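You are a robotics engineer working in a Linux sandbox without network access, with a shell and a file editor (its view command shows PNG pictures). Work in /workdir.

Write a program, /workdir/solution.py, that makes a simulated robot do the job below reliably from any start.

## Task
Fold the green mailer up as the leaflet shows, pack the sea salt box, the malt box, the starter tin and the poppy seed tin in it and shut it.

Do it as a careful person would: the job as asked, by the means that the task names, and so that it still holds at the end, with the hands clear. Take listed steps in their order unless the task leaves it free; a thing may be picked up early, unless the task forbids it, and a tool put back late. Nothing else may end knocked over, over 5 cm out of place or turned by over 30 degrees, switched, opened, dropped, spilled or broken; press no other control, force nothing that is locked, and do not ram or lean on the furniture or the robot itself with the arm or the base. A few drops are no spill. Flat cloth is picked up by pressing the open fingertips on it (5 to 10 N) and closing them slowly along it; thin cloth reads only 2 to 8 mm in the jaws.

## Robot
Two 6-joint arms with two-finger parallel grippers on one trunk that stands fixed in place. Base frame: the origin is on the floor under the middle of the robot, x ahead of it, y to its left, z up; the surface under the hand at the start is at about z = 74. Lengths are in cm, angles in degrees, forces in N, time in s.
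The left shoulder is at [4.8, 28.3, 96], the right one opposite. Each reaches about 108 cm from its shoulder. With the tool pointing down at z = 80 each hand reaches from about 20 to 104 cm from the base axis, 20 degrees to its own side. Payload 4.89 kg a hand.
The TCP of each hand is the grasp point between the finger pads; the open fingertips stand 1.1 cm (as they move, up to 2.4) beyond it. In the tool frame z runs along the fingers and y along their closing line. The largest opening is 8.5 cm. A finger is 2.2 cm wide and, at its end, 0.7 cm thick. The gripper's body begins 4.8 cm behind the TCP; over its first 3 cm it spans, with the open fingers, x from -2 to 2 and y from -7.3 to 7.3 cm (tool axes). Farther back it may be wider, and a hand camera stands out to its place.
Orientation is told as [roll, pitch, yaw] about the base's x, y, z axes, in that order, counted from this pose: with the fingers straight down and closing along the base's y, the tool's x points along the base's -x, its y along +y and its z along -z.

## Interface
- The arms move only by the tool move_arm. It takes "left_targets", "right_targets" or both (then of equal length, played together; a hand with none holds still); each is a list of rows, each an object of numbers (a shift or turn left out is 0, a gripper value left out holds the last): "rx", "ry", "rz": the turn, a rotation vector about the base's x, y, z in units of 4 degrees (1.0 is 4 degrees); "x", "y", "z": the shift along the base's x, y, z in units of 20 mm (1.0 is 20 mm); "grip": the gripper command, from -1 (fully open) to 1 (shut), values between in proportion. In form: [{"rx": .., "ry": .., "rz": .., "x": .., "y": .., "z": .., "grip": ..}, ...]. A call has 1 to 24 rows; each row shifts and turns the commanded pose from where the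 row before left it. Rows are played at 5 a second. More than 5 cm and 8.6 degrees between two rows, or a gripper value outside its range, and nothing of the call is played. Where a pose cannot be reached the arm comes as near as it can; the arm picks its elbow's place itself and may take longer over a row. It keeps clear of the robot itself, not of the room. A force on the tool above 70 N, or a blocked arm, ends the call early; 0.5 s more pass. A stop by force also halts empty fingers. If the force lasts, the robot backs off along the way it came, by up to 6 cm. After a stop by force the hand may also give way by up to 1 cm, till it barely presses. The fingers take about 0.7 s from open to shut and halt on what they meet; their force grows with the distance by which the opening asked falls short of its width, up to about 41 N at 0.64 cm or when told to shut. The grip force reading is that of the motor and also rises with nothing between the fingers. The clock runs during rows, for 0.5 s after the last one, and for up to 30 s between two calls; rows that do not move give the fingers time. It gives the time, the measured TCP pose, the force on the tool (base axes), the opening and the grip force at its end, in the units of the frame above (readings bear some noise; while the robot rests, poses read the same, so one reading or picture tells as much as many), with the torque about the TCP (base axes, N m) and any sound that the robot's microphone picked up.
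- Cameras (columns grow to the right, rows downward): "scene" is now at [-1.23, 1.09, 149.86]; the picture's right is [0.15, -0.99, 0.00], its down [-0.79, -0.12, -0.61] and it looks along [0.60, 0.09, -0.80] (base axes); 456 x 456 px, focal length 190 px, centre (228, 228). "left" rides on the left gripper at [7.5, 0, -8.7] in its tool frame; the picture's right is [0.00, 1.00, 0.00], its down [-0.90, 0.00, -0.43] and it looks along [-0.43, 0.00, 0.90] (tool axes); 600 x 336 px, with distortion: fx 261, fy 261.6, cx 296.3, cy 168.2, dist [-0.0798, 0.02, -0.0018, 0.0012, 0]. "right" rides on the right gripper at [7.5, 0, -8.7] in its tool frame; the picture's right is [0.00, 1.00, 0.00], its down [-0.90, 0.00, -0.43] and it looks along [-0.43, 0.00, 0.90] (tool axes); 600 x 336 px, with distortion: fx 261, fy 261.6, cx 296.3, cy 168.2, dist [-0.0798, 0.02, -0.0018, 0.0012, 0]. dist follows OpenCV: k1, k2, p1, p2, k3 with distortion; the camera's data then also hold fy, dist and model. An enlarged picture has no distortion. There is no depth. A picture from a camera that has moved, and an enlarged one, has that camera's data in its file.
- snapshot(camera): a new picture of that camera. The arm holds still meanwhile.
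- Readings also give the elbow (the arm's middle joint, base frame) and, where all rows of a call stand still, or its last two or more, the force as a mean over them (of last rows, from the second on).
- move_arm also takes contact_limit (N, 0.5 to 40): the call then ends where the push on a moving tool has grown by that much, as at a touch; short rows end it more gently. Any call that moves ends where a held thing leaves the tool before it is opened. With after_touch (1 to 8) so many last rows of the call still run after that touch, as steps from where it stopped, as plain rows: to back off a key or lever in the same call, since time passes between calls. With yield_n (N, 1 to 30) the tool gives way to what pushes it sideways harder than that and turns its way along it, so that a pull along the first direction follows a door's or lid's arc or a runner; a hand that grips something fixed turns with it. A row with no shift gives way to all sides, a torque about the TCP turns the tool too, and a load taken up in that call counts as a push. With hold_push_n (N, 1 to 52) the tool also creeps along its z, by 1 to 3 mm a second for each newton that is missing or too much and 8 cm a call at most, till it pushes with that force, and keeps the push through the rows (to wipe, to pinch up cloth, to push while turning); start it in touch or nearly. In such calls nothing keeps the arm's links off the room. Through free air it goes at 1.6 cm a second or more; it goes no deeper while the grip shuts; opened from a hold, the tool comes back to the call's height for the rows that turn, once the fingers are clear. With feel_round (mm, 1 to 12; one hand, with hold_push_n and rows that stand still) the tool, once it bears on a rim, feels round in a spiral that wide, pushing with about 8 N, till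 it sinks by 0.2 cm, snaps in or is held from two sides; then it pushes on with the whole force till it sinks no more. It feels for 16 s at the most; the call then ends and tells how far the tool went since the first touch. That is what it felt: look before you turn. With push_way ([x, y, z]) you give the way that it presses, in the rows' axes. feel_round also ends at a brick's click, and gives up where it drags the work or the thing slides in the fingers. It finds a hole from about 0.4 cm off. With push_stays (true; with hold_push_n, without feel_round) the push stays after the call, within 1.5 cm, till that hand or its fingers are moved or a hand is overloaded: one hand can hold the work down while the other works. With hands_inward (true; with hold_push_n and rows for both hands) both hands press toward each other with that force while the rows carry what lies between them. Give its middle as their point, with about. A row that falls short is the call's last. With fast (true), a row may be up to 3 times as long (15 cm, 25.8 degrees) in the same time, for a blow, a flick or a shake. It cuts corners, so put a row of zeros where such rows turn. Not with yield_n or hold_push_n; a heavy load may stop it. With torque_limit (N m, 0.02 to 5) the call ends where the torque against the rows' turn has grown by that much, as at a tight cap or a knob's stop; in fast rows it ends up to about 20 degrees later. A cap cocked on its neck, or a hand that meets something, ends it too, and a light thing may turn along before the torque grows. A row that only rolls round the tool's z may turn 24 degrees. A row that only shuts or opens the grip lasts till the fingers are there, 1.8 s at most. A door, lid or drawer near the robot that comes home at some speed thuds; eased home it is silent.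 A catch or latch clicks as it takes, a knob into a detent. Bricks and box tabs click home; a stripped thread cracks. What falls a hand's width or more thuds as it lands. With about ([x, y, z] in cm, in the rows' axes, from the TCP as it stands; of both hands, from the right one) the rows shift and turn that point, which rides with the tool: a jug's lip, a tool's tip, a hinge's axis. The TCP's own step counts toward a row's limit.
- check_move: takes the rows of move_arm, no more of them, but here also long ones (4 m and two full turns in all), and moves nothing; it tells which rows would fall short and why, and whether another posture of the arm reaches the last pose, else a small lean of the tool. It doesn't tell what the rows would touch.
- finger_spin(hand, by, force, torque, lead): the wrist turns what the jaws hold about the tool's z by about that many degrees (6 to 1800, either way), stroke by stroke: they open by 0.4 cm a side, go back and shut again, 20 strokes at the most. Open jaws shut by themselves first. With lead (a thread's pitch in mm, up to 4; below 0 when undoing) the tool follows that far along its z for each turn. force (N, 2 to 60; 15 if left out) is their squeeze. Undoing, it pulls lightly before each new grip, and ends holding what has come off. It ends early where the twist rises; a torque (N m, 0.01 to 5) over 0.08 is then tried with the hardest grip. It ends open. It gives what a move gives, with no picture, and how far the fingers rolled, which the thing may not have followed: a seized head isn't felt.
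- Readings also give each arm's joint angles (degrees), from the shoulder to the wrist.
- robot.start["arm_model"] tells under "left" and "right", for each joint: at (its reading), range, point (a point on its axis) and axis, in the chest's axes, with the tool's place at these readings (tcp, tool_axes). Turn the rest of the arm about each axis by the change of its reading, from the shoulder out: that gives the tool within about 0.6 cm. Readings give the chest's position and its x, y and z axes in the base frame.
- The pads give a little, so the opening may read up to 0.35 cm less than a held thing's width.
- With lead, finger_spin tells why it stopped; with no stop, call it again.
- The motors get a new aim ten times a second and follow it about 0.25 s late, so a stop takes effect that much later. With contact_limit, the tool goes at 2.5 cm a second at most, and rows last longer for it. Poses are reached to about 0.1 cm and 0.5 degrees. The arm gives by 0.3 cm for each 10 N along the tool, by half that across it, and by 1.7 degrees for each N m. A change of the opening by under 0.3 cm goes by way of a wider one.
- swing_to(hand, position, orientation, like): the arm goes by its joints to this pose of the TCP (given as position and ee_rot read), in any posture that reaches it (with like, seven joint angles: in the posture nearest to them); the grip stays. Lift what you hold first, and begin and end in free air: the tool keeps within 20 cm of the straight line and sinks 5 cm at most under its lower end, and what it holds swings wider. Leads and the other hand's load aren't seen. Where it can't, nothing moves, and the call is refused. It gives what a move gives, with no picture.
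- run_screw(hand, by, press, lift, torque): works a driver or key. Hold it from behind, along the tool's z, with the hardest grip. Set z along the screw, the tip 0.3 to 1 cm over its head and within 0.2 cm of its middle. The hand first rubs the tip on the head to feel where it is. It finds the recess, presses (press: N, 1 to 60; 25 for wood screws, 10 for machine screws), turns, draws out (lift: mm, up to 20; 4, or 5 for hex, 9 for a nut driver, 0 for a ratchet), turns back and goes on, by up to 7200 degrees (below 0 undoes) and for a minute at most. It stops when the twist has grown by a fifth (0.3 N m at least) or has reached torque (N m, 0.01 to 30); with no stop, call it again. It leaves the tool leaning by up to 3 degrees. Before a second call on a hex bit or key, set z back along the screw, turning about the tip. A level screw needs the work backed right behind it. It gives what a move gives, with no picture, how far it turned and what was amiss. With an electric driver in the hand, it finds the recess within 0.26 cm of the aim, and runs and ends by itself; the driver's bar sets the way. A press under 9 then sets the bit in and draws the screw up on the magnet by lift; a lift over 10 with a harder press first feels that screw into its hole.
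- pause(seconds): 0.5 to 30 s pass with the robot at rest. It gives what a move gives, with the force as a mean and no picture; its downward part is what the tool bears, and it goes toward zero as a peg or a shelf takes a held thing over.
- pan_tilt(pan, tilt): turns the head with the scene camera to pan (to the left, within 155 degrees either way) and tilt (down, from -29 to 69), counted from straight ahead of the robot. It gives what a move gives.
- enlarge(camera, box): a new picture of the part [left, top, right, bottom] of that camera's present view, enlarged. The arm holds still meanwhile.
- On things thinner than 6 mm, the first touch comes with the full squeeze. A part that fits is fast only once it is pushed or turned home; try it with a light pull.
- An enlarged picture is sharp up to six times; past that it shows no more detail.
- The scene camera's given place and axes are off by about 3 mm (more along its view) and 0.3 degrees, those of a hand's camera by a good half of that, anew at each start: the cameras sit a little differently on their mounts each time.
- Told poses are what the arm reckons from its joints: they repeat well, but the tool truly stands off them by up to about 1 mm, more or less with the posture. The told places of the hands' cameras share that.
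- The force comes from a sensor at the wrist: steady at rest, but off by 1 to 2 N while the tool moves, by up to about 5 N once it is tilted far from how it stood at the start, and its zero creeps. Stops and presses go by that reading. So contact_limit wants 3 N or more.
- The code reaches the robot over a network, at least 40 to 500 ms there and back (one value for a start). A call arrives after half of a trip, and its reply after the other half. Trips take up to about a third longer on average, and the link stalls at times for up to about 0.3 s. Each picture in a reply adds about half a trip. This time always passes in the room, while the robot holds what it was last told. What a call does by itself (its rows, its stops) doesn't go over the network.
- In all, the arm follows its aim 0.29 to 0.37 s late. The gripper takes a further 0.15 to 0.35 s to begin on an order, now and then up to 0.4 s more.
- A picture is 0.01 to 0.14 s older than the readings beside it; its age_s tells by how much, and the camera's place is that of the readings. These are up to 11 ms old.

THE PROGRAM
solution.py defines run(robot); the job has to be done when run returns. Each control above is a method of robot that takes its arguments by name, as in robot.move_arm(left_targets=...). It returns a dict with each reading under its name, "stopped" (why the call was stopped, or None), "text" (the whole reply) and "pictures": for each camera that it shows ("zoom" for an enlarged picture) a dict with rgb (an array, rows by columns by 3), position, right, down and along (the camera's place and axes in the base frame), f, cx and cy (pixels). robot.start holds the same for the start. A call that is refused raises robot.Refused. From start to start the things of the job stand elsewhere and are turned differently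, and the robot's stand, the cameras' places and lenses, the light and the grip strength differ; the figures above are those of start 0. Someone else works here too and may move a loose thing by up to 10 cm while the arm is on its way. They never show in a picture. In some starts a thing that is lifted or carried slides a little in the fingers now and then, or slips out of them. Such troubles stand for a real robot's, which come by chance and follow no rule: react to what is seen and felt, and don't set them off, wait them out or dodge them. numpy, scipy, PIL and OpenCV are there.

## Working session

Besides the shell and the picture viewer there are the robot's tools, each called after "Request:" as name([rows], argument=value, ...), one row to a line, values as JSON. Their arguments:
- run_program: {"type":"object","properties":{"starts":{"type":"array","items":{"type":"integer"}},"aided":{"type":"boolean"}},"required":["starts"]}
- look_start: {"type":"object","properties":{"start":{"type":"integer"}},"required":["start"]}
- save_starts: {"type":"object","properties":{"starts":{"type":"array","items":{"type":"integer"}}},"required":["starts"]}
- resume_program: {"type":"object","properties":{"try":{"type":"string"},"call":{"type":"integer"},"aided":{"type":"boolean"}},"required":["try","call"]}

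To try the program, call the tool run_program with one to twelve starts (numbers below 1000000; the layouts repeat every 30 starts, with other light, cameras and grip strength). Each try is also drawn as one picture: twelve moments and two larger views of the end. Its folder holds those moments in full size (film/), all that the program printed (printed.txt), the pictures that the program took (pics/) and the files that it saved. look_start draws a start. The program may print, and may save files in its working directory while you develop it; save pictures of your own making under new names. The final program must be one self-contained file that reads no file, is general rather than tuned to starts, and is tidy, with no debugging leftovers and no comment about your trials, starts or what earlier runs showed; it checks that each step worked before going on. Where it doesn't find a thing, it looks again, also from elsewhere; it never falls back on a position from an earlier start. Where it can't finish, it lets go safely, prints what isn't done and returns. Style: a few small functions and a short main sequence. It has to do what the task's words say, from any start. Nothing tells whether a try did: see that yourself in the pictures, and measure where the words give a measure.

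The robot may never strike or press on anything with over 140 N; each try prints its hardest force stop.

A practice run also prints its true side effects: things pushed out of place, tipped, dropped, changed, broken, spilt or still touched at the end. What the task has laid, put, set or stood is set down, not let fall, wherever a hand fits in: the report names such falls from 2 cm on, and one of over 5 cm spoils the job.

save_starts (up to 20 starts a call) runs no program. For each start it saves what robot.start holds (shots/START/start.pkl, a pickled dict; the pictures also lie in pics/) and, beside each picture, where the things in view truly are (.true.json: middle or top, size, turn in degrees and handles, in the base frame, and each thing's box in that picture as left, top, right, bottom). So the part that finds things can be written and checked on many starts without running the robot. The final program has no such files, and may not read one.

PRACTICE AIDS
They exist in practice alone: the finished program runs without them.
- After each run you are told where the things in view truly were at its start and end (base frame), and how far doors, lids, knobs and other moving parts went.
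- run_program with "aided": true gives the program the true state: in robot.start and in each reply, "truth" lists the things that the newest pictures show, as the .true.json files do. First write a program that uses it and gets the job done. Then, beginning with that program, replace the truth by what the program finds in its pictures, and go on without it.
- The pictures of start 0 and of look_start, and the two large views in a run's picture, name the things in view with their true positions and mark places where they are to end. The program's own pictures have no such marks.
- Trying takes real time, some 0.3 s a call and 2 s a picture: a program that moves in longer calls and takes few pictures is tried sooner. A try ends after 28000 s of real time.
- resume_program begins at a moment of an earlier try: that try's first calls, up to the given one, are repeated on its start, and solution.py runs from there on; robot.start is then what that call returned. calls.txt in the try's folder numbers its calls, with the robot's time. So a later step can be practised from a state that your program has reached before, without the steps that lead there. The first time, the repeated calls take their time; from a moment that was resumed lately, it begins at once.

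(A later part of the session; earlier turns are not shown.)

```bash
cd /workdir && cat p1_base.py p2_see.py
```

```text
"""Fold the green mailer, pack the two boxes and the two tins in it, and shut it.

The flat blank is slid to the table's front edge, where a finger can get under it. Its walls are
creased and raised, the side walls are rolled over the ears till their tabs lock, the goods are
set in, and the lid is shut with its wings and flap inside.

Lengths are in cm, angles in degrees. Hand poses are given in the mailer's frame: the origin is
on the table under the middle of the base panel, u runs to the right, v toward the lid and z up.
A side is +1 for the right and -1 for the left, and also names the hand of that side. A pose is
[fingertip point, orientation, opening]; whatever is left out or None stays as it was.
"""
import re
from contextlib import suppress
from itertools import chain, zip_longest

import cv2
import numpy as np
from scipy.spatial.transform import Rotation

HAND = {-1: 'left', 1: 'right'}
POINTING_DOWN = np.diag([-1.0, 1.0, -1.0])
STILL = [None]
blend = np.interp


class Trouble(Exception):
    """A step has not worked."""


def check(passed, otherwise):
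    if not passed:
        raise Trouble(otherwise)


# ---------------------------------------------------------------- geometry

def vec(*values):
    return np.array(values, float)


def cos_sin(angle):
    return np.cos(np.radians(angle)), np.sin(np.radians(angle))


def wrap(angle, period=360):
    return (angle + period / 2) % period - period / 2


def turn(x=0.0, y=0.0, z=0.0):
    """The matrix of a rotation vector."""
    return cv2.Rodrigues(np.radians(vec(x, y, z)))[0]


def turn_between(first, second):
    return np.degrees(Rotation.from_matrix(second @ first.T).as_rotvec())


def tool(camera=-90, lean_u=0, lean_v=0):
    """Fingers down, the camera toward the given bearing, the wrist leaning toward +u and +v."""
    return turn(-lean_v, lean_u) @ turn(z=camera + 180) @ POINTING_DOWN


def finger_length(opening):
    """How far the fingertips stand beyond the TCP."""
    return 2.39 + 5.7 * (np.sqrt(1 - (opening / 11.4 - 0.105) ** 2) - 0.9945)


def against(point, normal, axes, gap=0.15):
    """The pose in which the shut fingertips bear on a card with this normal at this point."""
    normal = vec(*normal)
    offset = gap + 1.1 * abs(axes[:, 0] @ normal) + 0.7 * abs(axes[:, 1] @ normal)
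    return [vec(*point) + offset * normal, axes, 0]


# ---------------------------------------------------------------- the arms

class Arms:
    """Moves the fingertips through poses in the mailer's frame."""

    def __init__(self, robot):
        self.robot, self.reply = robot, robot.start
        self.origin, self.axes = vec(70, 0, 74), turn(z=-90)
        self.opening = {side: min(8.5, self.width(side)) for side in HAND}
        self.aim, self.clicks = {}, 0
        self.sync()

    def to_robot(self, points):
        return points @ self.axes.T + self.origin

    def to_mailer(self, points):
        return (points - self.origin) @ self.axes

    def width(self, side):
        return self.reply[HAND[side] + '_width']

    def force(self, side):
        return vec(*self.reply[HAND[side] + '_wrist_force']) @ self.axes

    def measured(self, side):
        angles = self.reply[HAND[side] + '_ee_rot']
        axes = Rotation.from_euler('xyz', angles, degrees=True).as_matrix() @ POINTING_DOWN
        return vec(*self.reply[HAND[side] + '_position']), axes

    def sync(self, sides=HAND):
        self.aim.update({side: self.measured(side) for side in sides})

    def tip(self, side, measured=False):
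        place, axes = self.measured(side) if measured else self.aim[side]
        return self.to_mailer(place + axes[:, 2] * finger_length(self.opening[side]))

    def orientation(self, side):
        return self.axes.T @ self.aim[side][1]

    def drawn_back(self, side, distance):
        return self.tip(side) - self.orientation(side)[:, 2] * distance

    def paths(self, poses, step):
        """Each hand's poses with as many between them as the rows need; the hands keep in step."""
        paths = {side: [(self.tip(side), self.orientation(side), self.opening[side])] for side in poses}
        for targets in zip_longest(*poses.values()):
            legs, count = [], 1
            for path, pose in zip(paths.values(), targets):
                pose = (pose + [None, None])[:3] if isinstance(pose, list) else [pose, None, None]
                point, axes, opening = (old if new is None else new for old, new in zip(path[-1], pose))
                shift, spin, spread = point - path[-1][0], turn_between(path[-1][1], axes), opening - path[-1][2]
                legs.append((*path[-1], shift, spin, spread))
                count = max(count, np.linalg.norm(shift) / step, abs(spread) / 2.5,
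                            np.linalg.norm(spin) / min(8, 4 * step + 2))
            for path, (point, axes, opening, shift, spin, spread) in zip(paths.values(), legs):
                path += [(point + part * shift, turn(*part * spin) @ axes, opening + part * spread)
                         for part in np.linspace(0, 1, int(count + 0.999) + 1)[1:]]
        return {side: path[1:] for side, path in paths.items()}

    def rows(self, side, path):
        """The rows that lead along a path, and the aim after them."""
        rows, aim, before = [], self.aim[side], self.opening[side]
        for point, axes, opening in path:
            axes = self.axes @ axes
            place = self.to_robot(point) - axes[:, 2] * finger_length(opening)
            steps = np.round([*(place - aim[0]) / 2, *turn_between(aim[1], axes) / 4], 2)
            rows.append(dict(zip(('x', 'y', 'z', 'rx', 'ry', 'rz'), map(float, steps))))
            if abs(opening - before) > 1e-6:
                rows[-1]['grip'] = float(np.clip(1 - opening / 4.25, -1, 1))
            aim, before = (aim[0] + 2 * steps[:3], turn(*4 * steps[3:]) @ aim[1]), opening
        return rows, aim

    def move(self, poses, step=3.5, carrying=False, yielding=False, **options):
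        """Take the hands through their poses together; tell why they were stopped, if they were."""
        paths, done = self.paths(poses, step), 0
        while done < max(map(len, paths.values())):
            targets = {}
            for side, path in paths.items():
                part = path[done:done + 24]
                targets[HAND[side] + '_targets'], self.aim[side] = self.rows(side, part)
                self.opening[side] = part[-1][2]
            self.reply = self.robot.move_arm(**targets, **options)
            self.clicks += ''.join(re.findall('heard:.*', self.reply['text'])).count('click')
            stopped = self.reply['stopped']
            if stopped:
                self.sync()
                if 'left the tool' in stopped and not carrying:
                    done += max(0, int(re.search(r'row (\d+)', stopped).group(1)) - 1)
                    self.opening.update({side: path[done][2] + 1e-3 for side, path in paths.items()})
                    paths, done = self.paths({side: map(list, path[done:]) for side, path in paths.items()}, step), 0
                    continue
                check(carrying or 'contact_limit' in options, 'a hand was stopped: ' + stopped)
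                return stopped
            if 'hold_push_n' in options:
                self.sync(paths)
            elif not yielding and any(np.linalg.norm(self.measured(s)[0] - self.aim[s][0]) > 1 for s in paths):
                self.sync(paths)
                raise Trouble('a hand did not get to its place')
            done += 24
        return None

    def go(self, side, poses, step=3.5, **options):
        return self.move({side: poses}, step, **options)

    def grip(self, side, opening, **options):
        self.go(side, [[None, None, opening], STILL, STILL], **options)

    def hold_down(self, side, force):
        """Press the card under the fingers on the table, and leave the push on."""
        touched = self.go(side, [self.tip(side) - (0, 0, 2.6)], 0.3, contact_limit=4)
        check(touched, 'the fingers found no card to hold down')
        self.go(side, [STILL] * 5, hold_push_n=force, push_way=[0, 0, -1], push_stays=True)

    def stop_holding(self, side):
        self.go(side, [self.tip(side) + (0, 0, 2.5), STILL], yielding=True)
        self.sync([side])


# ---------------------------------------------------------------- the mailer's shape

def mailer_panels():
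    """For each panel of the flat blank: its parent, a point on its hinge, the hinge's axis and its outline."""
    def whole(*half):
        return [*half, *((-u, v) for u, v in reversed(half))]

    ear = [(9, 5.7), (14, 5.7), (14, 9.8), (11.7, 11.2), (9, 11.3)]
    wing = [(8.2, 11.8), (9, 11.85), (10, 12.2), (11, 13), (12, 14.1), (13.4, 16.2), (13.4, 19.7), (8.2, 21.4)]
    panels = {
        'base': (None, (0, 0), (1, 0), whole((9.33, -5.4), (9.33, 5.4))),
        'front': ('base', (0, -5.4), (-1, 0), whole((9.1, -5.4), (9.1, -11.5))),
        'back': ('base', (0, 5.4), (1, 0), whole((9.1, 5.4), (9.1, 11.5))),
        'lid': ('back', (0, 11.5), (1, 0), whole((8.2, 11.5), (8.2, 21.95))),
        'flap': ('lid', (0, 21.95), (1, 0), whole((7.7, 21.95), (7.7, 25.5), (7.1, 26.9), (5.7, 27.5))),
    }
    for side in HAND:
        for name, parent, outline in (
                ('front ear', 'front', [(u, -v) for u, v in ear]),
                ('back ear', 'back', ear),
                ('wing', 'lid', wing),
                ('outer', 'base', [(9.33, -5.55), (15.42, -5.55), (15.42, 5.55), (9.33, 5.55)]),
                ('top', ('outer', side), [(15.42, -5.55), (16.1, -5.55), (16.1, 5.55), (15.42, 5.55)]),
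                ('inner', ('top', side), [(16.1, -5.1), (22.2, -4.85), (22.2, 4.85), (16.1, 5.1)])):
            outline = [(side * u, v) for u, v in outline]
            panels[name, side] = parent, outline[0], (0, -side), outline
    return {name: (parent, vec(*point, 0), vec(*axis, 0), np.c_[outline, np.zeros(len(outline))])
            for name, (parent, point, axis, outline) in panels.items()}


def along_outline(corners, spacing=0.4):
    """Points along a panel's outline, and their outward normals."""
    points, normals = [], []
    for start, end in zip(corners, np.roll(corners, -1, 0)):
        count = int(np.linalg.norm(end - start) / spacing) + 1
        normal = np.cross(end - start, (0, 0, 1)) / np.linalg.norm(end - start)
        points += list(np.linspace(start, end, 2 * count + 1)[1::2])
        normals += [normal * np.sign(normal @ (start - corners.mean(0)))] * count
    return np.array(points), np.array(normals)


PANELS = mailer_panels()
EDGES = {name: along_outline(panel[3]) for name, panel in PANELS.items()}
HALF_CARD = 0.15
CARD_COLOUR = vec(81, 123, 95)


def frames(mailer):
    """Each panel's turn and shift, for a mailer given by x, y, z, yaw and the angles of its folds."""
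    found = {}
    for name, (parent, point, axis, _) in PANELS.items():
        if parent is None:
            found[name] = turn(z=mailer['yaw']), vec(mailer['x'], mailer['y'], mailer['z'] + HALF_CARD)
        else:
            (axes, shift), fold = found[parent], turn(*axis * mailer.get(name, 0))
            found[name] = axes @ fold, axes @ (point - fold @ point) + shift
    return found


def outlines(mailer):
    return [PANELS[name][3] @ axes.T + shift for name, (axes, shift) in frames(mailer).items()]


# ---------------------------------------------------------------- seeing

class Picture:
    """An undistorted, colour-balanced picture and its camera, whose place may be corrected by a turn and a shift."""

    def __init__(self, data, gains=np.ones(3), correction=(np.eye(3), np.zeros(3))):
        self.lens = np.array([[data['f'], 0, data['cx'] - 0.5],
                              [0, data.get('fy', data['f']), data['cy'] - 0.5], [0, 0, 1]])
        self.rgb = np.float32(np.minimum(data['rgb'] * gains, 255 * gains.min()))
        if data.get('dist') is not None:
            self.rgb = cv2.undistort(self.rgb, self.lens, vec(*data['dist']))
        self.place = correction[0] @ data['position'] + correction[1]
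        self.axes = np.array([data['right'], data['down'], data['along']]) @ correction[0].T

    def project(self, points):
        seen = (points - self.place) @ self.axes.T @ self.lens.T
        return seen[..., :2] / np.maximum(seen[..., 2:], 1)

    def ground(self, pixels, z):
        """The points at this height that the pixels show."""
        rays = np.insert(pixels, 2, 1, axis=-1) @ np.linalg.inv(self.lens).T @ self.axes
        return self.place + rays * (z - self.place[2]) / rays[..., 2:]

    def read(self, points):
        return sample(self.rgb, self.project(points))


def sample(image, pixels):
    return cv2.remap(image, np.float32(pixels), None, cv2.INTER_LINEAR)


def hull(points):
    return cv2.convexHull(np.float32(points))[:, 0]


def draw(shape, polygons):
    mask = np.zeros(shape[:2], np.uint8)
    for polygon in polygons:
        cv2.fillPoly(mask, [np.int32(np.round(np.clip(polygon, -5000, 5000) * 16))], 1, shift=4)
    return mask


def without_specks(mask, size=7):
    return cv2.morphologyEx(np.uint8(mask), cv2.MORPH_OPEN, np.ones((size, size))) > 0


def tints(rgb):
    """How much red outweighs green, and green outweighs blue, whatever the brightness."""
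    red, green, blue = np.moveaxis(rgb, -1, 0)
    return (red - green) / (red + green + 20), (green - blue) / (green + blue + 20)


def greenness(rgb):
    """About 0.2 on the card, 0 on grey or blue things and -0.1 on the wood."""
    red, yellow = tints(rgb)
    return np.minimum(-red, np.maximum(3 * yellow, 0))


def is_grey(red, yellow, level):
    return (abs(red) < 0.07) & (abs(yellow - 0.02) < 0.09) & (level > 53)


def is_white(red, yellow, level):
    return is_grey(red, yellow, level) & (level > 85)


def shows_card(picture, points):
    return greenness(picture.read(points)) > 0.07


def silhouette(picture, mailer):
    """The points of each panel that should lie on the mailer's outline, and their normals in the picture."""
    covered = draw(picture.rgb.shape, map(picture.project, outlines(mailer)))
    points, normals = {}, []
    for name, (axes, shift) in frames(mailer).items():
        edge, outward = EDGES[name]
        edge = edge + (0, 0, HALF_CARD * np.sign((picture.place - shift) @ axes[:, 2]))
        at, out, on = (picture.project((edge + 0.1 * step) @ axes.T + shift)
                       for step in (0, outward, np.cross(outward, (0, 0, 1))))
        normal = (on - at)[:, ::-1] * (1, -1)
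        normal *= np.sign(np.sum(normal * (out - at), 1))[:, None] / (np.hypot(*normal.T)[:, None] + 1e-9)
        near = sample(covered, at[:, None] + normal[:, None] * vec(3, 4, 6)[:, None]).any(1)
        keep = ~near & np.all((at > 4) & (at < vec(*covered.shape[::-1]) - 5), 1)
        points[name] = edge[keep]
        normals.append(normal[keep])
    return points, np.concatenate(normals)


def find_edges(green, pixels, normals, span):
    """How far along each normal the card gives way to the table; NaN where it nowhere does."""
    steps = np.arange(-span - 3, span + 4)
    profile = sample(green, pixels[:, None] + normals[:, None] * steps[:, None])
    inside, outside = profile[:, :-6] + profile[:, 1:-5], profile[:, 5:-1] + profile[:, 6:]
    before, after = profile[:, 3:-3] - 0.04, profile[:, 4:-2] - 0.04
    offsets = steps[3:-3] + before / np.maximum(before - after, 1e-6)
    offsets[~((inside > 0.16) & (outside < -0.06) & (before >= 0) & (after < 0))] = np.inf
    nearest = offsets[np.arange(len(offsets)), np.abs(offsets).argmin(1)]
    return np.where(np.isfinite(nearest), nearest, np.nan)


def fit_mailer(picture, guess, free, span=16):
    """Fit the values named in free (each with its likely error) to the outline in a picture.

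    The outline may also be shrunk all round, as the green ends a little before the card does.
    Also tells how many points of the outline were found where they should be.
    """
    green = greenness(cv2.GaussianBlur(picture.rgb, (0, 0), 0.8))
    mailer, free = {**dict.fromkeys(free, 0), **guess, 'shrunk': 0.7}, {**free, 'shrunk': 0.7}
    start, prior = vec(*(mailer[name] for name in free)), np.diag(1 / vec(*free.values()))

    def projected(state):
        return np.concatenate([picture.project(points[name] @ axes.T + shift)
                               for name, (axes, shift) in frames(state).items()]) - state['shrunk'] * normals

    for width in np.geomspace(span, 3, 8):
        points, normals = silhouette(picture, mailer)
        check(len(normals), 'the mailer is out of sight')
        pixels = projected(mailer)
        offsets = find_edges(green, pixels, normals, int(width))
        slopes = np.array([np.sum((projected({**mailer, name: mailer[name] + 0.05}) - pixels) * normals, 1) / 0.05
                           for name in free]).T
        known, values = np.isfinite(offsets), vec(*(mailer[name] for name in free))
        change = np.zeros(len(free))
        for _ in range(4):
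            weights = 0.3 / np.hypot(1, (offsets - slopes @ change)[known] / (width / 4))
            change = np.linalg.lstsq(np.r_[slopes[known] * weights[:, None], prior],
                                     np.r_[offsets[known] * weights, prior @ (start - values)], rcond=None)[0]
        mailer.update(zip(free, values + change))
    return mailer, np.sum(np.abs(offsets) < 2)


def find_fold(picture, mailer, fold, angles):
    """The angle of a fold at which the panels' cut edges, which are brown, lie best on those in a picture."""
    def lines(panels, width):
        pixels = [np.int32(np.round(picture.project(corners))) for corners in panels]
        return cv2.polylines(np.zeros(green.shape, np.uint8), pixels, True, 1, width) > 0

    green = np.clip(greenness(cv2.GaussianBlur(picture.rgb, (0, 0), 0.8)), 0, 0.2)
    edges = cv2.dilate(green, np.ones((7, 7))) - cv2.erode(green, np.ones((3, 3))) - 0.025
    flat, bent = (outlines({**mailer, fold: angle}) for angle in (0, 90))
    edges[lines([one for one, other in zip(flat, bent) if np.allclose(one, other)], 9)] = 0
    return max(angles, key=lambda angle: edges[lines(outlines({**mailer, fold: angle}), 1)].sum())


TABLE = 74.0
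CELL = 0.5
GRID = np.stack(np.meshgrid(np.arange(35, 125, CELL), np.arange(-70, 70, CELL), 0, indexing='ij'), -1)[:, :, 0]


def on_grid(points):
    return (points[..., 1::-1] - GRID[0, 0, 1::-1]) / CELL


def colour_gains(picture):
    """The factors for red, green and blue that take out a camera's cast, judged by the card on the table."""
    rgb = picture.read(GRID + (0, 0, TABLE))[GRID[..., 0] < 100]
    card = rgb[greenness(rgb) > 0.07]
    return CARD_COLOUR / np.median(card, axis=0) if len(card) > 200 else np.ones(3)


def search_mailer(picture, guess, turns):
    """The rough place of a mailer of known shape anywhere on the table, or None."""
    green = np.float32(shows_card(picture, GRID + (0, 0, guess['z'])))
    best = 0.4, None
    for yaw in guess['yaw'] + turns:
        shadows = [picture.ground(picture.project(corners), guess['z']) for corners in outlines({**guess, 'yaw': yaw})]
        shape = draw((193, 193), [(corners[:, 1::-1] - (guess['y'], guess['x'])) / CELL + 96 for corners in shadows])
        score = cv2.filter2D(green, -1, 2.0 * shape - cv2.dilate(shape, np.ones((13, 13))), borderType=0)
        x, y, _ = GRID.reshape(-1, 3)[score.argmax()]
        if score.max() / shape.sum() > best[0]:
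            best = score.max() / shape.sum(), {**guess, 'x': x, 'y': y, 'yaw': yaw}
    return best[1]


def find_table_edge(picture, height, y):
    """The table's front edge in a picture from above: its x at the given y, and its bearing from the y axis."""
    across, along = np.arange(45, 80, 0.2), np.arange(-30, 30, 0.5)
    best = 0, None
    for bearing in np.arange(-12, 12.1, 0.25):
        x = across[:, None] - along * np.tan(np.radians(bearing))
        rgb = picture.read(np.stack(np.broadcast_arrays(x, y + along, height), -1))
        warmth = rgb[..., 0] - rgb[..., 2]
        bare = (greenness(rgb) < 0.04) & (rgb.max(-1) > 25)
        rise = (np.clip(warmth[4:] - warmth[:-4], -60, 60) * (bare[4:] & bare[:-4])).sum(1)
        rise = np.convolve(rise, (1, 2, 3, 2, 1), 'same') / 9
        if rise.max() > best[0]:
            best = rise.max(), (across[rise.argmax() + 2], bearing)
    return best[1] if best[0] > 400 else None


RIM = np.array([cos_sin(angle) for angle in range(0, 360, 15)])
BRICK = np.array([(x, y, z) for x in (-1, 1) for y in (-1, 1) for z in (-1, 1)])
DISC = np.array([(x, y, z) for x, y in RIM for z in (-1, 1)])
BOX_POSTURES = [BRICK * half for half in ((2.9, 1.9, 0.95), (2.9, 0.95, 1.9), (1.9, 0.95, 2.9))]
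TIN_POSTURES = [DISC * (2.45, 2.45, 0.95), DISC[:, (0, 2, 1)] * (2.45, 0.95, 2.45)]
COLOURS = {  # how each thing usually looks, and how it looks in the shade or overturned
    'sea salt box': (is_white, is_grey),
    'malt box': (lambda red, yellow, level: (red > 0.02) & (red < 0.2) & (yellow > 0.31),
                 lambda red, yellow, level: (red > 0.02) & (red < 0.2) & (yellow > 0.23)),
    'starter tin': (lambda red, yellow, level: (red > 0.08) & (red > yellow + 0.04), is_grey),
    'poppy seed tin': (lambda red, yellow, level: (red < 0.05) & (yellow < -0.03), is_grey),
}


class Good:
    """One of the things to pack, as it lies: its corners in the robot's frame, and how well it was seen."""

    def __init__(self, name, shape, centre, yaw, misfit):
        self.name, self.centre, self.yaw, self.misfit = name, centre, yaw, misfit
        self.size = np.ptp(shape, axis=0)
        self.corners = shape @ turn(z=yaw).T + centre


def fit_good(picture, name, patch, floor, doubt):
    """The place and posture in which a thing's outline matches a patch of pixels best."""
    extent, fits = (patch @ RIM.T).max(0), []
    for posture, shape in enumerate(BOX_POSTURES if 'box' in name else TIN_POSTURES):
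        centre = picture.ground((patch.min(0) + patch.max(0)) / 2, floor + shape[:, 2].max())
        slopes = RIM @ (picture.project(centre + np.eye(3)[:2]) - picture.project(centre)).T
        scale = np.sqrt(2 * np.mean(slopes ** 2))
        for yaw in range(0, 180, 2 if posture == 0 and 'box' in name else 10):
            error = extent - (picture.project(shape @ turn(z=yaw).T + centre) @ RIM.T).max(0)
            error += np.clip(-error.mean(), 0, 1.2 + 0.1 * scale)  # the colour fades at the outline
            shift = np.linalg.lstsq(slopes, error, rcond=None)[0]
            misfit = np.sqrt(np.mean((error - slopes @ shift) ** 2)) / scale
            fits.append((misfit + 0.08 * (posture > 0), yaw, posture, centre + (*shift, 0), shape))
    misfit, yaw, _, centre, shape = min(fits, key=lambda fit: fit[:3])
    return Good(name, shape, centre, yaw, misfit + doubt)


def patches(picture, colour, scale):
    """The outlines of the patches of a colour that are about as large as one of the goods."""
    rgb = cv2.GaussianBlur(picture.rgb, (0, 0), 0.7)
    mask = np.uint8(colour(*tints(rgb), rgb[..., 1]))
    for operation, size in ((cv2.MORPH_OPEN, 0.15), (cv2.MORPH_CLOSE, 0.8), (cv2.MORPH_OPEN, 0.5)):
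        kernel = cv2.getStructuringElement(cv2.MORPH_ELLIPSE, (int(size * scale) | 1,) * 2)
        mask = cv2.morphologyEx(mask, operation, kernel)
    found = [hull(contour) for contour in cv2.findContours(mask, cv2.RETR_EXTERNAL, cv2.CHAIN_APPROX_NONE)[0]]
    return [patch for patch in found if 3 < cv2.contourArea(patch) / scale ** 2 < 90]


def find_good(picture, name, floor, near, within):
    """The best match for a thing within some distance of a point, or None."""
    scale = picture.lens[0, 0] / np.linalg.norm(near - picture.place)
    goods = [fit_good(picture, name, patch, floor, doubt)
             for colour, doubt in zip(COLOURS[name], (0, 0.1)) for patch in patches(picture, colour, scale)]
    goods = [good for good in goods if good.misfit < 0.3 and np.linalg.norm(good.centre - near) < within]
    return min(goods, key=lambda good: good.misfit + 0.2 * np.linalg.norm(good.centre - near) / within, default=None)
```

```bash
cd /workdir && cat p3_place.py
```

```text
# ---------------------------------------------------------------- the table and what is on it

POSE = {'x': 2, 'y': 2, 'yaw': 6}


class Job(Arms):
    """The robot with what it knows of the mailer, the goods and the table."""

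    def __init__(self, robot):
        super().__init__(robot)
        self.head = Picture(robot.snapshot(camera='scene')['pictures']['scene'])
        self.gains = {camera: colour_gains(Picture(data)) for camera, data in robot.start['pictures'].items()}
        self.correction = np.eye(3), np.zeros(3)
        self.mailer = self.edge = self.bare = self.tall = None
        self.goods, self.packed = {}, []

    def look(self, point, radius):
        """An enlarged picture from the head, round a point in the robot's frame."""
        half = self.head.lens[0, 0] * radius / ((point - self.head.place) @ self.head.axes[2])
        middle = np.clip(self.head.project(point), half, vec(*self.head.rgb.shape[1::-1]) - half)
        box = [int(value) for value in (*middle - half, *middle + half)]
        data = self.robot.enlarge(camera='scene', box=box)['pictures']['zoom']
        return Picture(data, self.gains['scene'], self.correction)

    def look_from(self, side):
        """A picture from a hand, with its grey fingertips blacked out."""
        self.go(side, [STILL, STILL], yielding=True)
        picture = Picture(self.robot.snapshot(camera=HAND[side])['pictures'][HAND[side]], self.gains[HAND[side]])
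        fingers = [BRICK * (1.1, 0.55, 2) + (0, way * (self.width(side) / 2 + 0.3), -1.8) for way in (-1, 1)]
        fingers = [self.to_robot(self.tip(side) + corners @ self.orientation(side).T) for corners in fingers]
        picture.rgb[draw(picture.rgb.shape, [hull(picture.project(corners)) for corners in fingers]) > 0] = 0
        return picture

    def reaches(self, side, pose):
        rows, _ = self.rows(side, [pose])
        return 'would fall short' not in self.robot.check_move(**{HAND[side] + '_targets': rows})['text']

    def take_frame(self, mailer):
        self.origin, self.axes = vec(mailer['x'], mailer['y'], TABLE), turn(z=mailer['yaw'])

    def park(self):
        """Take both hands up and out of the head's view."""
        self.move({side: [np.maximum(self.tip(side), (-99, -99, 14)),
                          [self.to_mailer(vec(54, -46 * side, TABLE + 20)), tool(), 0]] for side in HAND}, 4.5)


def views_from_above(job):
    """Pictures of the table from the hands' cameras, for what the head does not show."""
    for side in HAND:
        for x, y in ((68, 32), (88, 30), (78, 22)):
            job.go(side, [[job.to_mailer(vec(x, -y * side, TABLE + 26)), tool(), 0]], 4.5)
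            yield job.look_from(side)
        job.park()


def locate_blank(job):
    """Find the flat blank anywhere on the table."""
    job.park()
    for picture in chain([job.look(vec(80, 0, TABLE), 42)], views_from_above(job)):
        guess = search_mailer(picture, blank_about(vec(80, 0, TABLE), 0), np.arange(-180, 180, 4))
        if guess:
            job.mailer, found = fit_mailer(picture, guess, POSE)
            if found > 150:
                return
    raise Trouble('the flat mailer was not found')


def calibrate(job):
    """Find the table's edge, and correct the head's camera by two opposite views from a hand."""
    for _ in range(3):
        locate_blank(job)
        before, fits, edges = job.mailer, [], []
        side = 1 if pivot(before)[1] < 0 else -1
        above = job.to_mailer(vec(min(pivot(before)[0], 76), pivot(before)[1], TABLE + 22))
        for way in (side, -side):
            job.go(side, [[above, tool()], [above + (7 * way, 0, 0), tool(90 - 90 * way)]], 4.5)
            picture = job.look_from(side)
            fits.append(fit_mailer(picture, before, {**POSE, 'z': 1}, span=24)[0])
            edges.append(find_table_edge(picture, TABLE, 0))
        locate_blank(job)
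        if all(edges) and apart(before, job.mailer) < 0.4 and apart(*fits) < 1.5:
            x, y, yaw = (np.mean([fit[key] for fit in fits]) for key in POSE)
            spin = turn(z=yaw - before['yaw'])
            job.correction = spin, vec(x, y, 0) - spin @ (before['x'], before['y'], 0)
            job.edge = np.mean(edges, axis=0)
            return
    raise Trouble("the table's edge was not found")


def apart(first, second):
    """Roughly how far the mailer has moved between two poses."""
    shift = np.hypot(first['x'] - second['x'], first['y'] - second['y'])
    return shift + 0.15 * abs(wrap(first['yaw'] - second['yaw']))


def edge_x(job, y):
    return job.edge[0] - y * np.tan(np.radians(job.edge[1]))


def survey(job, names):
    """Find the named goods on the table, and return the pictures of it."""
    pictures = [job.look(vec(82, y, TABLE), 33) for y in (27, -27)]
    missing = set(names)
    for group in chain([pictures], ([picture] for picture in views_from_above(job))):
        for name in sorted(missing):
            seen = [find_good(picture, name, TABLE, vec(82, job.mailer['y'], TABLE), 58) for picture in group]
            seen = [good for good in seen if good and -2 < good.centre[0] - job.edge[0] < 48]
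            if seen:
                job.goods[name] = min(seen, key=lambda good: good.misfit)
                missing.remove(name)
        if not missing:
            return pictures
    raise Trouble('not found: ' + ', '.join(sorted(missing)))


def map_table(job, pictures):
    """Mark where the wood is bare but for the job's things, and where other things may stand up.

    Any coloured patch may stand up, unless it is printed on white paper.
    """
    job.bare, job.tall = np.zeros((2, *GRID.shape[:2]), bool)
    for picture in pictures:
        rgb = cv2.GaussianBlur(picture.rgb, (0, 0), 1)
        red, yellow = tints(rgb)
        own = outlines(job.mailer) + [good.corners for good in job.goods.values()]
        own = cv2.dilate(draw(red.shape, [hull(picture.project(corners)) for corners in own]), np.ones((13, 13))) > 0
        other = without_specks(~(own | (abs(red - 0.115) < 0.075) & (abs(yellow - 0.21) < 0.1)))
        white = without_specks(other & is_white(red, yellow, rgb[..., 1]), 3)
        coloured = without_specks(other & (np.hypot(red, yellow) > 0.12) & without_specks(~white, 61))
        job.bare |= sample(np.uint8(~other), picture.project(GRID + (0, 0, TABLE))) > 0
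        for height in (3, 4.5, 6):
            job.tall |= sample(np.uint8(coloured), picture.project(GRID + (0, 0, TABLE + height))) > 0
    behind_edge = GRID[..., 0] - edge_x(job, GRID[..., 1])
    job.bare &= behind_edge > 0
    job.tall &= behind_edge > 5


def distance_to(mask):
    return cv2.distanceTransform(np.uint8(mask == 0), cv2.DIST_L2, 5) * CELL


# ---------------------------------------------------------------- handling the goods

GRIP_HEIGHT = 0.55
CARRY_HEIGHT = 3.5


def obstacles(job, but):
    """Points on everything that a hand should keep clear of, in the mailer's frame."""
    points = [GRID[job.tall] + (0, 0, TABLE + height) for height in (2, 4, 6.5)]
    points += [EDGES[name][0] @ axes.T + shift for name, (axes, shift) in frames(job.mailer).items()]
    points += [(good.corners + np.roll(good.corners, shift, 0)) / 2
               for name, good in job.goods.items() if name != but for shift in (0, 2, 4)]
    points = job.to_mailer(np.concatenate(points))
    return points[points[:, 2] > 0.6]


def clearance(points, pose):
    """About how near the gripper comes to any of the points."""
    point, axes, opening = pose
    x, y, depth = ((points - point) @ axes * (1, 1, -1)).T
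    half, links = opening / 2, 6.1 + opening / 8.5
    wide = blend(depth, (0, 0.6, 3.8, 4.2, 8, 10.5, 12, 21),
                 (half + 0.7, half + 1.25, half + 1.25, half + 2.6, links, links, 3.7, 5))
    ahead = blend(depth, (3.8, 6, 9, 10, 14, 17), (1.1, 1.9, 1.9, 9.3, 9.3, 5))
    behind = blend(depth, (3.8, 6, 9, 10), (1.1, 1.9, 1.9, 5))
    return np.max([abs(y) - wide, x - ahead, -x - behind, -depth], axis=0).min(initial=9)


def leaning(bearing, lean):
    """Pads upright, the camera toward the bearing and the wrist leaning that way too."""
    return turn(z=bearing + 90) @ tool(-90, 0, -lean)


def side_of(job, name):
    return 1 if job.to_mailer(job.goods[name].centre)[0] > 0 else -1


def grip_point(job, good, lean):
    """Where the fingertips take a thing: low, but clear of the table."""
    height = max(GRIP_HEIGHT, 0.25 + 1.1 * cos_sin(lean)[1])
    return job.to_mailer(good.centre) + (0, 0, good.size[2] / 2 - 1.9 + height)


def suits_tray(good, lean, width):
    return lean < 20 and width == good.size[1]


def choose_grasp(job, side, good):
    """The bearing, lean and width of the best grasp, or None."""
    points, options = obstacles(job, good.name), []
    along = good.yaw - np.degrees(np.arctan2(job.axes[1, 0], job.axes[0, 0]))
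    is_round = good.size[0] == good.size[1]
    for offset in range(0, 360, 15 if is_round else 90):
        bearing, width = wrap(along + offset + 90) - 90, good.size[1 if offset % 180 == 0 else 0]
        for lean in (8, 18, 28, 38):
            room = min(clearance(points, [grip_point(job, good, lean), leaning(bearing, lean), width + 2.2]), 1.5)
            cost = 0.9 * (not suits_tray(good, lean, width)) - room + abs(bearing + 90) / 400 + lean / 100
            if abs(bearing + 90) < 105 and room > -0.3:
                options.append((cost, bearing, lean, width))
    for _, bearing, lean, width in sorted(options):
        if job.reaches(side, [grip_point(job, good, lean) + (0, 1, 0), leaning(bearing, lean), width + 2.2]):
            return bearing, lean, width
    return None


def travel(job, side, pose, **options):
    """Go to a pose over the table, round the outside of the mailer if that stands up."""
    start, end = job.tip(side), pose[0]
    ways = []
    if np.linalg.norm((end - start)[:2]) > 6 or np.linalg.norm(turn_between(job.orientation(side), pose[1])) > 45:
        height = max(end[2], min(start[2], 9), CARRY_HEIGHT)
        first, last = vec(*start[:2], max(start[2], height)), vec(*end[:2], height)
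        out, back = (vec(side * max(side * u, 25 if job.mailer.get('back') else 0), v, z) for u, v, z in (first, last))
        lean = np.degrees(np.arccos(-max(job.orientation(side)[2, 2], pose[1][2, 2], -0.99)))
        ways = [first, out, [None, leaning(-90, lean)], back, [None, *pose[1:]], last]
    return job.go(side, ways + [pose], **options)


def pick_up(job, side, name):
    """Grip a thing after a close look at it. Returns the grasp, or None if it was not gripped."""
    height, been_near = 9, False
    for _ in range(6):
        good = job.goods[name]
        grasp = choose_grasp(job, side, good)
        if grasp is None:
            return None
        bearing, lean, width = grasp
        axes = leaning(bearing, lean)
        travel(job, side, [grip_point(job, good, lean) - height * axes[:, 2], axes, width + 2.2])
        seen = find_good(job.look_from(side), name, good.centre[2] - good.size[2] / 2, good.centre, 14)
        if seen is None and height == 9:
            return None
        job.goods[name], been_near = seen or good, been_near or height < 9
        if been_near and seen and np.linalg.norm(seen.centre - good.centre) < 0.7:
            break
        height = 3.8 if seen else 9
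    else:
        return None
    point = grip_point(job, seen, lean)
    job.go(side, [point - 2.5 * axes[:, 2], point], 0.6, contact_limit=6)
    if job.tip(side)[2] < point[2] + 0.4:
        job.grip(side, 0)
        if abs(job.width(side) - width + 0.15) < 0.5:
            return grasp
        job.grip(side, width + 2.2)
    job.go(side, [job.drawn_back(side, 9)])
    return None


def put_down(job, side, point, width):
    """Lower what the hand holds till it stands, let go and draw back. False if it was lost."""
    stopped = job.width(side) < width - 1 or job.go(side, [point - (0, 0, 0.7)], 0.3, carrying=True, contact_limit=4)
    held = job.width(side) > width - 1
    job.grip(side, width + 0.6, yielding=True)
    job.go(side, [job.drawn_back(side, 9)])
    return held and bool(stopped)


def free_spot(job, side, name, needed):
    """The nearest place to set a thing down, away from the area that is needed."""
    others = [hull(on_grid(good.corners)) for key, good in job.goods.items() if key != name]
    room = np.min([distance_to(needed) - 5, distance_to(~job.bare) - 5, distance_to(job.tall) - 8.5,
                   distance_to(draw(GRID.shape, others)) - 6, 90 - GRID[..., 0],
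                   side * job.to_mailer(GRID)[..., 0] - 15], axis=0)
    way = np.linalg.norm((GRID - job.goods[name].centre)[..., :2], axis=-1)
    best = (np.minimum(room, 0.5) - way / 40).argmax()
    check(room.flat[best] > -2.5, f'there is no room to set the {name} aside')
    return job.to_mailer(GRID.reshape(-1, 3)[best] + (0, 0, TABLE))


def set_aside(job, side, name, grasp, needed):
    """Put the held thing down on free table, a box with its long side toward the robot."""
    _, lean, width = grasp
    good, spot = job.goods[name], free_spot(job, side, name, needed) + (0, 0, GRIP_HEIGHT)
    bearing = -90 + 70 * side if width > good.size[1] else -90
    if not travel(job, side, [spot + (0, 0, 2), leaning(bearing, lean), 0], carrying=True):
        put_down(job, side, spot, width)


# ---------------------------------------------------------------- sliding the blank into place

OVERHANG = 7.0   # from the middle of the base to the table's edge, when the folding begins
DRAW_IN = 5.0    # how far the mailer is moved on to the table once its front wall stands
FRONT_CORNER = {side: vec(14 * side, -5.55, 0) for side in HAND}
BACK_CORNER = {side: vec(14 * side, 5.55, 0) for side in HAND}
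FLAP_CORNER = {side: vec(8.2 * side, 21.5, 0) for side in HAND}


def pivot(mailer):
    """The middle of the smallest circle round the flat blank."""
    return vec(mailer['x'], mailer['y'], TABLE) + turn(z=mailer['yaw']) @ (0, 4.6, 0)


def blank_about(point, yaw):
    x, y, _ = point - turn(z=yaw) @ (0, 4.6, 0)
    return {'x': x, 'y': y, 'z': TABLE, 'yaw': yaw}


def corner_point(blank, corner, offset=(1.4, 1.1)):
    """Where a fingertip stands in one of the blank's inner corners, in the robot's frame."""
    return vec(blank['x'], blank['y'], TABLE) + turn(z=blank['yaw']) @ (corner + np.sign(corner) * (*offset, 0))


def stroke(blank, shift, spin):
    count = int(max(abs(spin) / 5, np.linalg.norm(shift) / 2)) + 1
    return [blank_about(pivot(blank) + part * shift, blank['yaw'] + part * spin)
            for part in np.linspace(0, 1, count + 1)]


def overreach(side, x, y):
    """How far a point on the table lies beyond the easy reach of an upright hand."""
    return np.maximum(np.hypot(x - 6, y + 42 * side) - 89.5, 0)


def strain(job, blank, corners, shifts):
    """For each shift of the blank along x, how badly the fingertips would stand in these corners."""
    left, right = tips = [corner_point(blank, corner) for corner in corners]
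    too_far = sum(overreach(side, x + shifts, y) ** 4 for side, (x, y, _) in zip(HAND, tips))
    off_the_table = sum(np.maximum(edge_x(job, y) - 0.6 - x - shifts, 0) ** 2 for x, y, _ in tips)
    slant = np.degrees(np.arctan2(right[0] - left[0], left[1] - right[1]))
    return 3 * too_far + 0.5 * off_the_table + 0.05 * max(abs(slant) - 50, 0) ** 2


def plan_turn(job, blank, goal):
    """The first stroke of the easiest way to turn the blank square, at pairs of opposite corners."""
    wanted, ahead = wrap(goal['yaw'] - blank['yaw']), pivot(goal) + (4, 0, 0) - pivot(blank)
    way, shifts = int(np.sign(wanted)), np.arange(-30, 30, 0.25)
    pairs = [(BACK_CORNER[-way], FRONT_CORNER[way]), *((FRONT_CORNER[side], FLAP_CORNER[-side]) for side in HAND)]
    pairs += [pair[::-1] for pair in pairs]
    poses = stroke(blank, vec(0, np.clip(ahead[1], -0.07 * abs(wanted), 0.07 * abs(wanted)), 0), wanted)
    strains = np.array([[strain(job, pose, pair, shifts) for pair in pairs] for pose in poses])
    effort = vec(*(1, 0.1, 0.1) * 2)[:, None, None] * (shifts[:, None] - shifts) ** 2
    going_on = strains + np.maximum(ahead[0] - shifts, 0.1 * (shifts - ahead[0]))
    best = going_on.copy()
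    for step in reversed(range(len(poses) - 1)):
        going_on[step] = strains[step] + (effort + best[step + 1][:, None]).min(2)
        best[step] = np.minimum(going_on[step], strains[step] + 10 + going_on[step].min(0))
    shift = np.abs(shifts).argmin()
    pair = going_on[0, :, shift].argmin()
    for step in range(1, len(poses)):
        shift = (effort[pair, shift] + best[step, pair]).argmin()
        poses[step]['x'] += shifts[shift]
        if best[step, pair, shift] < going_on[step, pair, shift]:
            break
    return pairs[pair], poses[:step + 1]


def plan_stroke(job, blank, goal):
    """Two corners for the left and the right fingertip, and the poses through which they take the blank.

    The blank is either pushed straight at two like corners or turned at two opposite ones. It is
    never driven by the edges of both ears, between which the fingers would wedge and buckle it.
    """
    wanted, axes = wrap(goal['yaw'] - blank['yaw']), turn(z=goal['yaw'])
    u, v, _ = (pivot(goal) - pivot(blank)) @ axes
    if abs(wanted) > np.clip(2.5 * abs(v), 2.5, 20):
        return plan_turn(job, blank, goal)
    corners = BACK_CORNER if v < 0 else FRONT_CORNER
    return (corners[-1], corners[1]), stroke(blank, axes @ (np.clip(u, -abs(v), abs(v)), v, 0), wanted)


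def in_place(blank, goal):
    _, v, _ = vec(blank['x'] - goal['x'], blank['y'] - goal['y'], 0) @ turn(z=goal['yaw'])
    return abs(v) < 0.6 and abs(wrap(blank['yaw'] - goal['yaw'])) < 3


def plan_slide(job, goal):
    """All the poses that the blank is to pass through."""
    poses = [job.mailer]
    for _ in range(6):
        if not in_place(poses[-1], goal):
            poses += plan_stroke(job, poses[-1], goal)[1]
    return poses


def area_round(mailer, *boxes):
    """The part of the table under boxes that are given by half width, half depth and middle v."""
    boxes = [BRICK[[0, 2, 6, 4]] * (width, depth, 0) + (0, v, 0) for width, depth, v in boxes]
    return draw(GRID.shape, [on_grid(box @ turn(z=mailer['yaw']).T + (mailer['x'], mailer['y'], 0)) for box in boxes])


def area_needed(poses):
    """The part of the table that the blank sweeps, and that the folding takes at its last pose."""
    swept = draw(GRID.shape, [on_grid(corners) for pose in poses for corners in outlines(pose)])
    return swept | area_round(poses[-1], (19, 20, 8), (23, 8.5, DRAW_IN / 2), (26, 2, DRAW_IN))


def in_the_way(job, needed):
    room = distance_to(needed)
    return [name for name, good in job.goods.items() if sample(room, on_grid(good.corners)[None]).min() < 1.2]


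def choose_goal(job):
    """The place at the table's edge with the most room for the hands and the fewest goods in the way."""
    options, tall = [], distance_to(job.tall)
    for y in range(-10, 11, 2):
        goal = {'x': edge_x(job, y) + OVERHANG, 'y': y, 'z': TABLE, 'yaw': job.edge[1] - 90}
        poses = plan_slide(job, goal)
        ends = on_grid(vec(goal['x'] + DRAW_IN, poses[-1]['y'], 0) + np.outer((-1, 1), (0, 30, 0)))
        cramped = max(0, 10 - sample(tall, ends[None]).min())
        cost = cramped + len(in_the_way(job, area_needed(poses))) + abs(poses[-1]['y']) / 8
        options.append((cost + abs(poses[-1]['y'] - y) / 4, y, goal))
    return min(options)[2]


def slide_blank(job, corners, poses):
    """Stand a fingertip on the table in each of two corners, and push the blank through its poses.

    The fingers push with their narrow sides, as their backs tend to climb on the card.
    """
    (u, v, _), at_flap = corners[0], max(corner[1] for corner in corners) > 20
    across = at_flap and u * v * (poses[-1]['yaw'] - poses[0]['yaw']) > 0
    tip, camera = (vec(1.1, 0.65), 0) if across else (vec(0.65, 1.1), 90)
    camera += 180 * (abs(wrap(poses[len(poses) // 2]['yaw'] + camera)) < 90)
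    play = (0.3, 0.3) if at_flap else (0.65, 0)

    def at(side, blank, gap, height):
        point = corner_point(blank, corners[side > 0], tip + gap) + (0, 0, height)
        lean = turn(y=-2.5 * max(overreach(side, *point[:2]) - 1.5, 0))
        return [job.to_mailer(point), job.axes.T @ lean @ turn(z=blank['yaw']) @ tool(camera), 0]

    job.move({side: [at(side, poses[0], 1.2, height) for height in (7, 2.5)] for side in HAND}, 4)
    now, found = fit_mailer(job.look(pivot(poses[0]), 28), poses[0], POSE, span=8)
    if found < 100 or apart(now, poses[0]) > 0.8:
        return
    height = {}
    for side in HAND:
        job.go(side, [at(side, poses[0], 1.2, 0.6)], 0.5, contact_limit=5)
        touched = job.go(side, [at(side, poses[0], 1.2, -0.35)], 0.12, contact_limit=4)
        height[side] = 0.04 + (job.tip(side)[2] if touched else 0.05)
        if height[side] > 0.26:
            return
        job.go(side, [at(side, poses[0], 1.2, height[side])])
    job.move({side: [at(side, pose, play, height[side]) for pose in poses + poses[-1:]]
              + [at(side, poses[-1], 1, height[side] + 0.1)] for side in HAND}, 1, contact_limit=12)


def place_blank(job):
    """Clear the goods from its way and bring the blank square to the table's edge, front wall overhanging."""
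    goal = None
    for _ in range(24):
        locate_blank(job)
        map_table(job, survey(job, COLOURS))
        goal = goal or choose_goal(job)
        job.take_frame(goal)
        needed = area_needed(plan_slide(job, goal))
        for name in in_the_way(job, needed)[:1]:
            side = side_of(job, name)
            grasp = pick_up(job, side, name)
            if grasp:
                set_aside(job, side, name, grasp, needed)
            break
        else:
            if in_place(job.mailer, goal):
                return job.take_frame(job.mailer)
            slide_blank(job, *plan_stroke(job, job.mailer, goal))
    raise Trouble("the flat mailer could not be brought to the table's edge")
```

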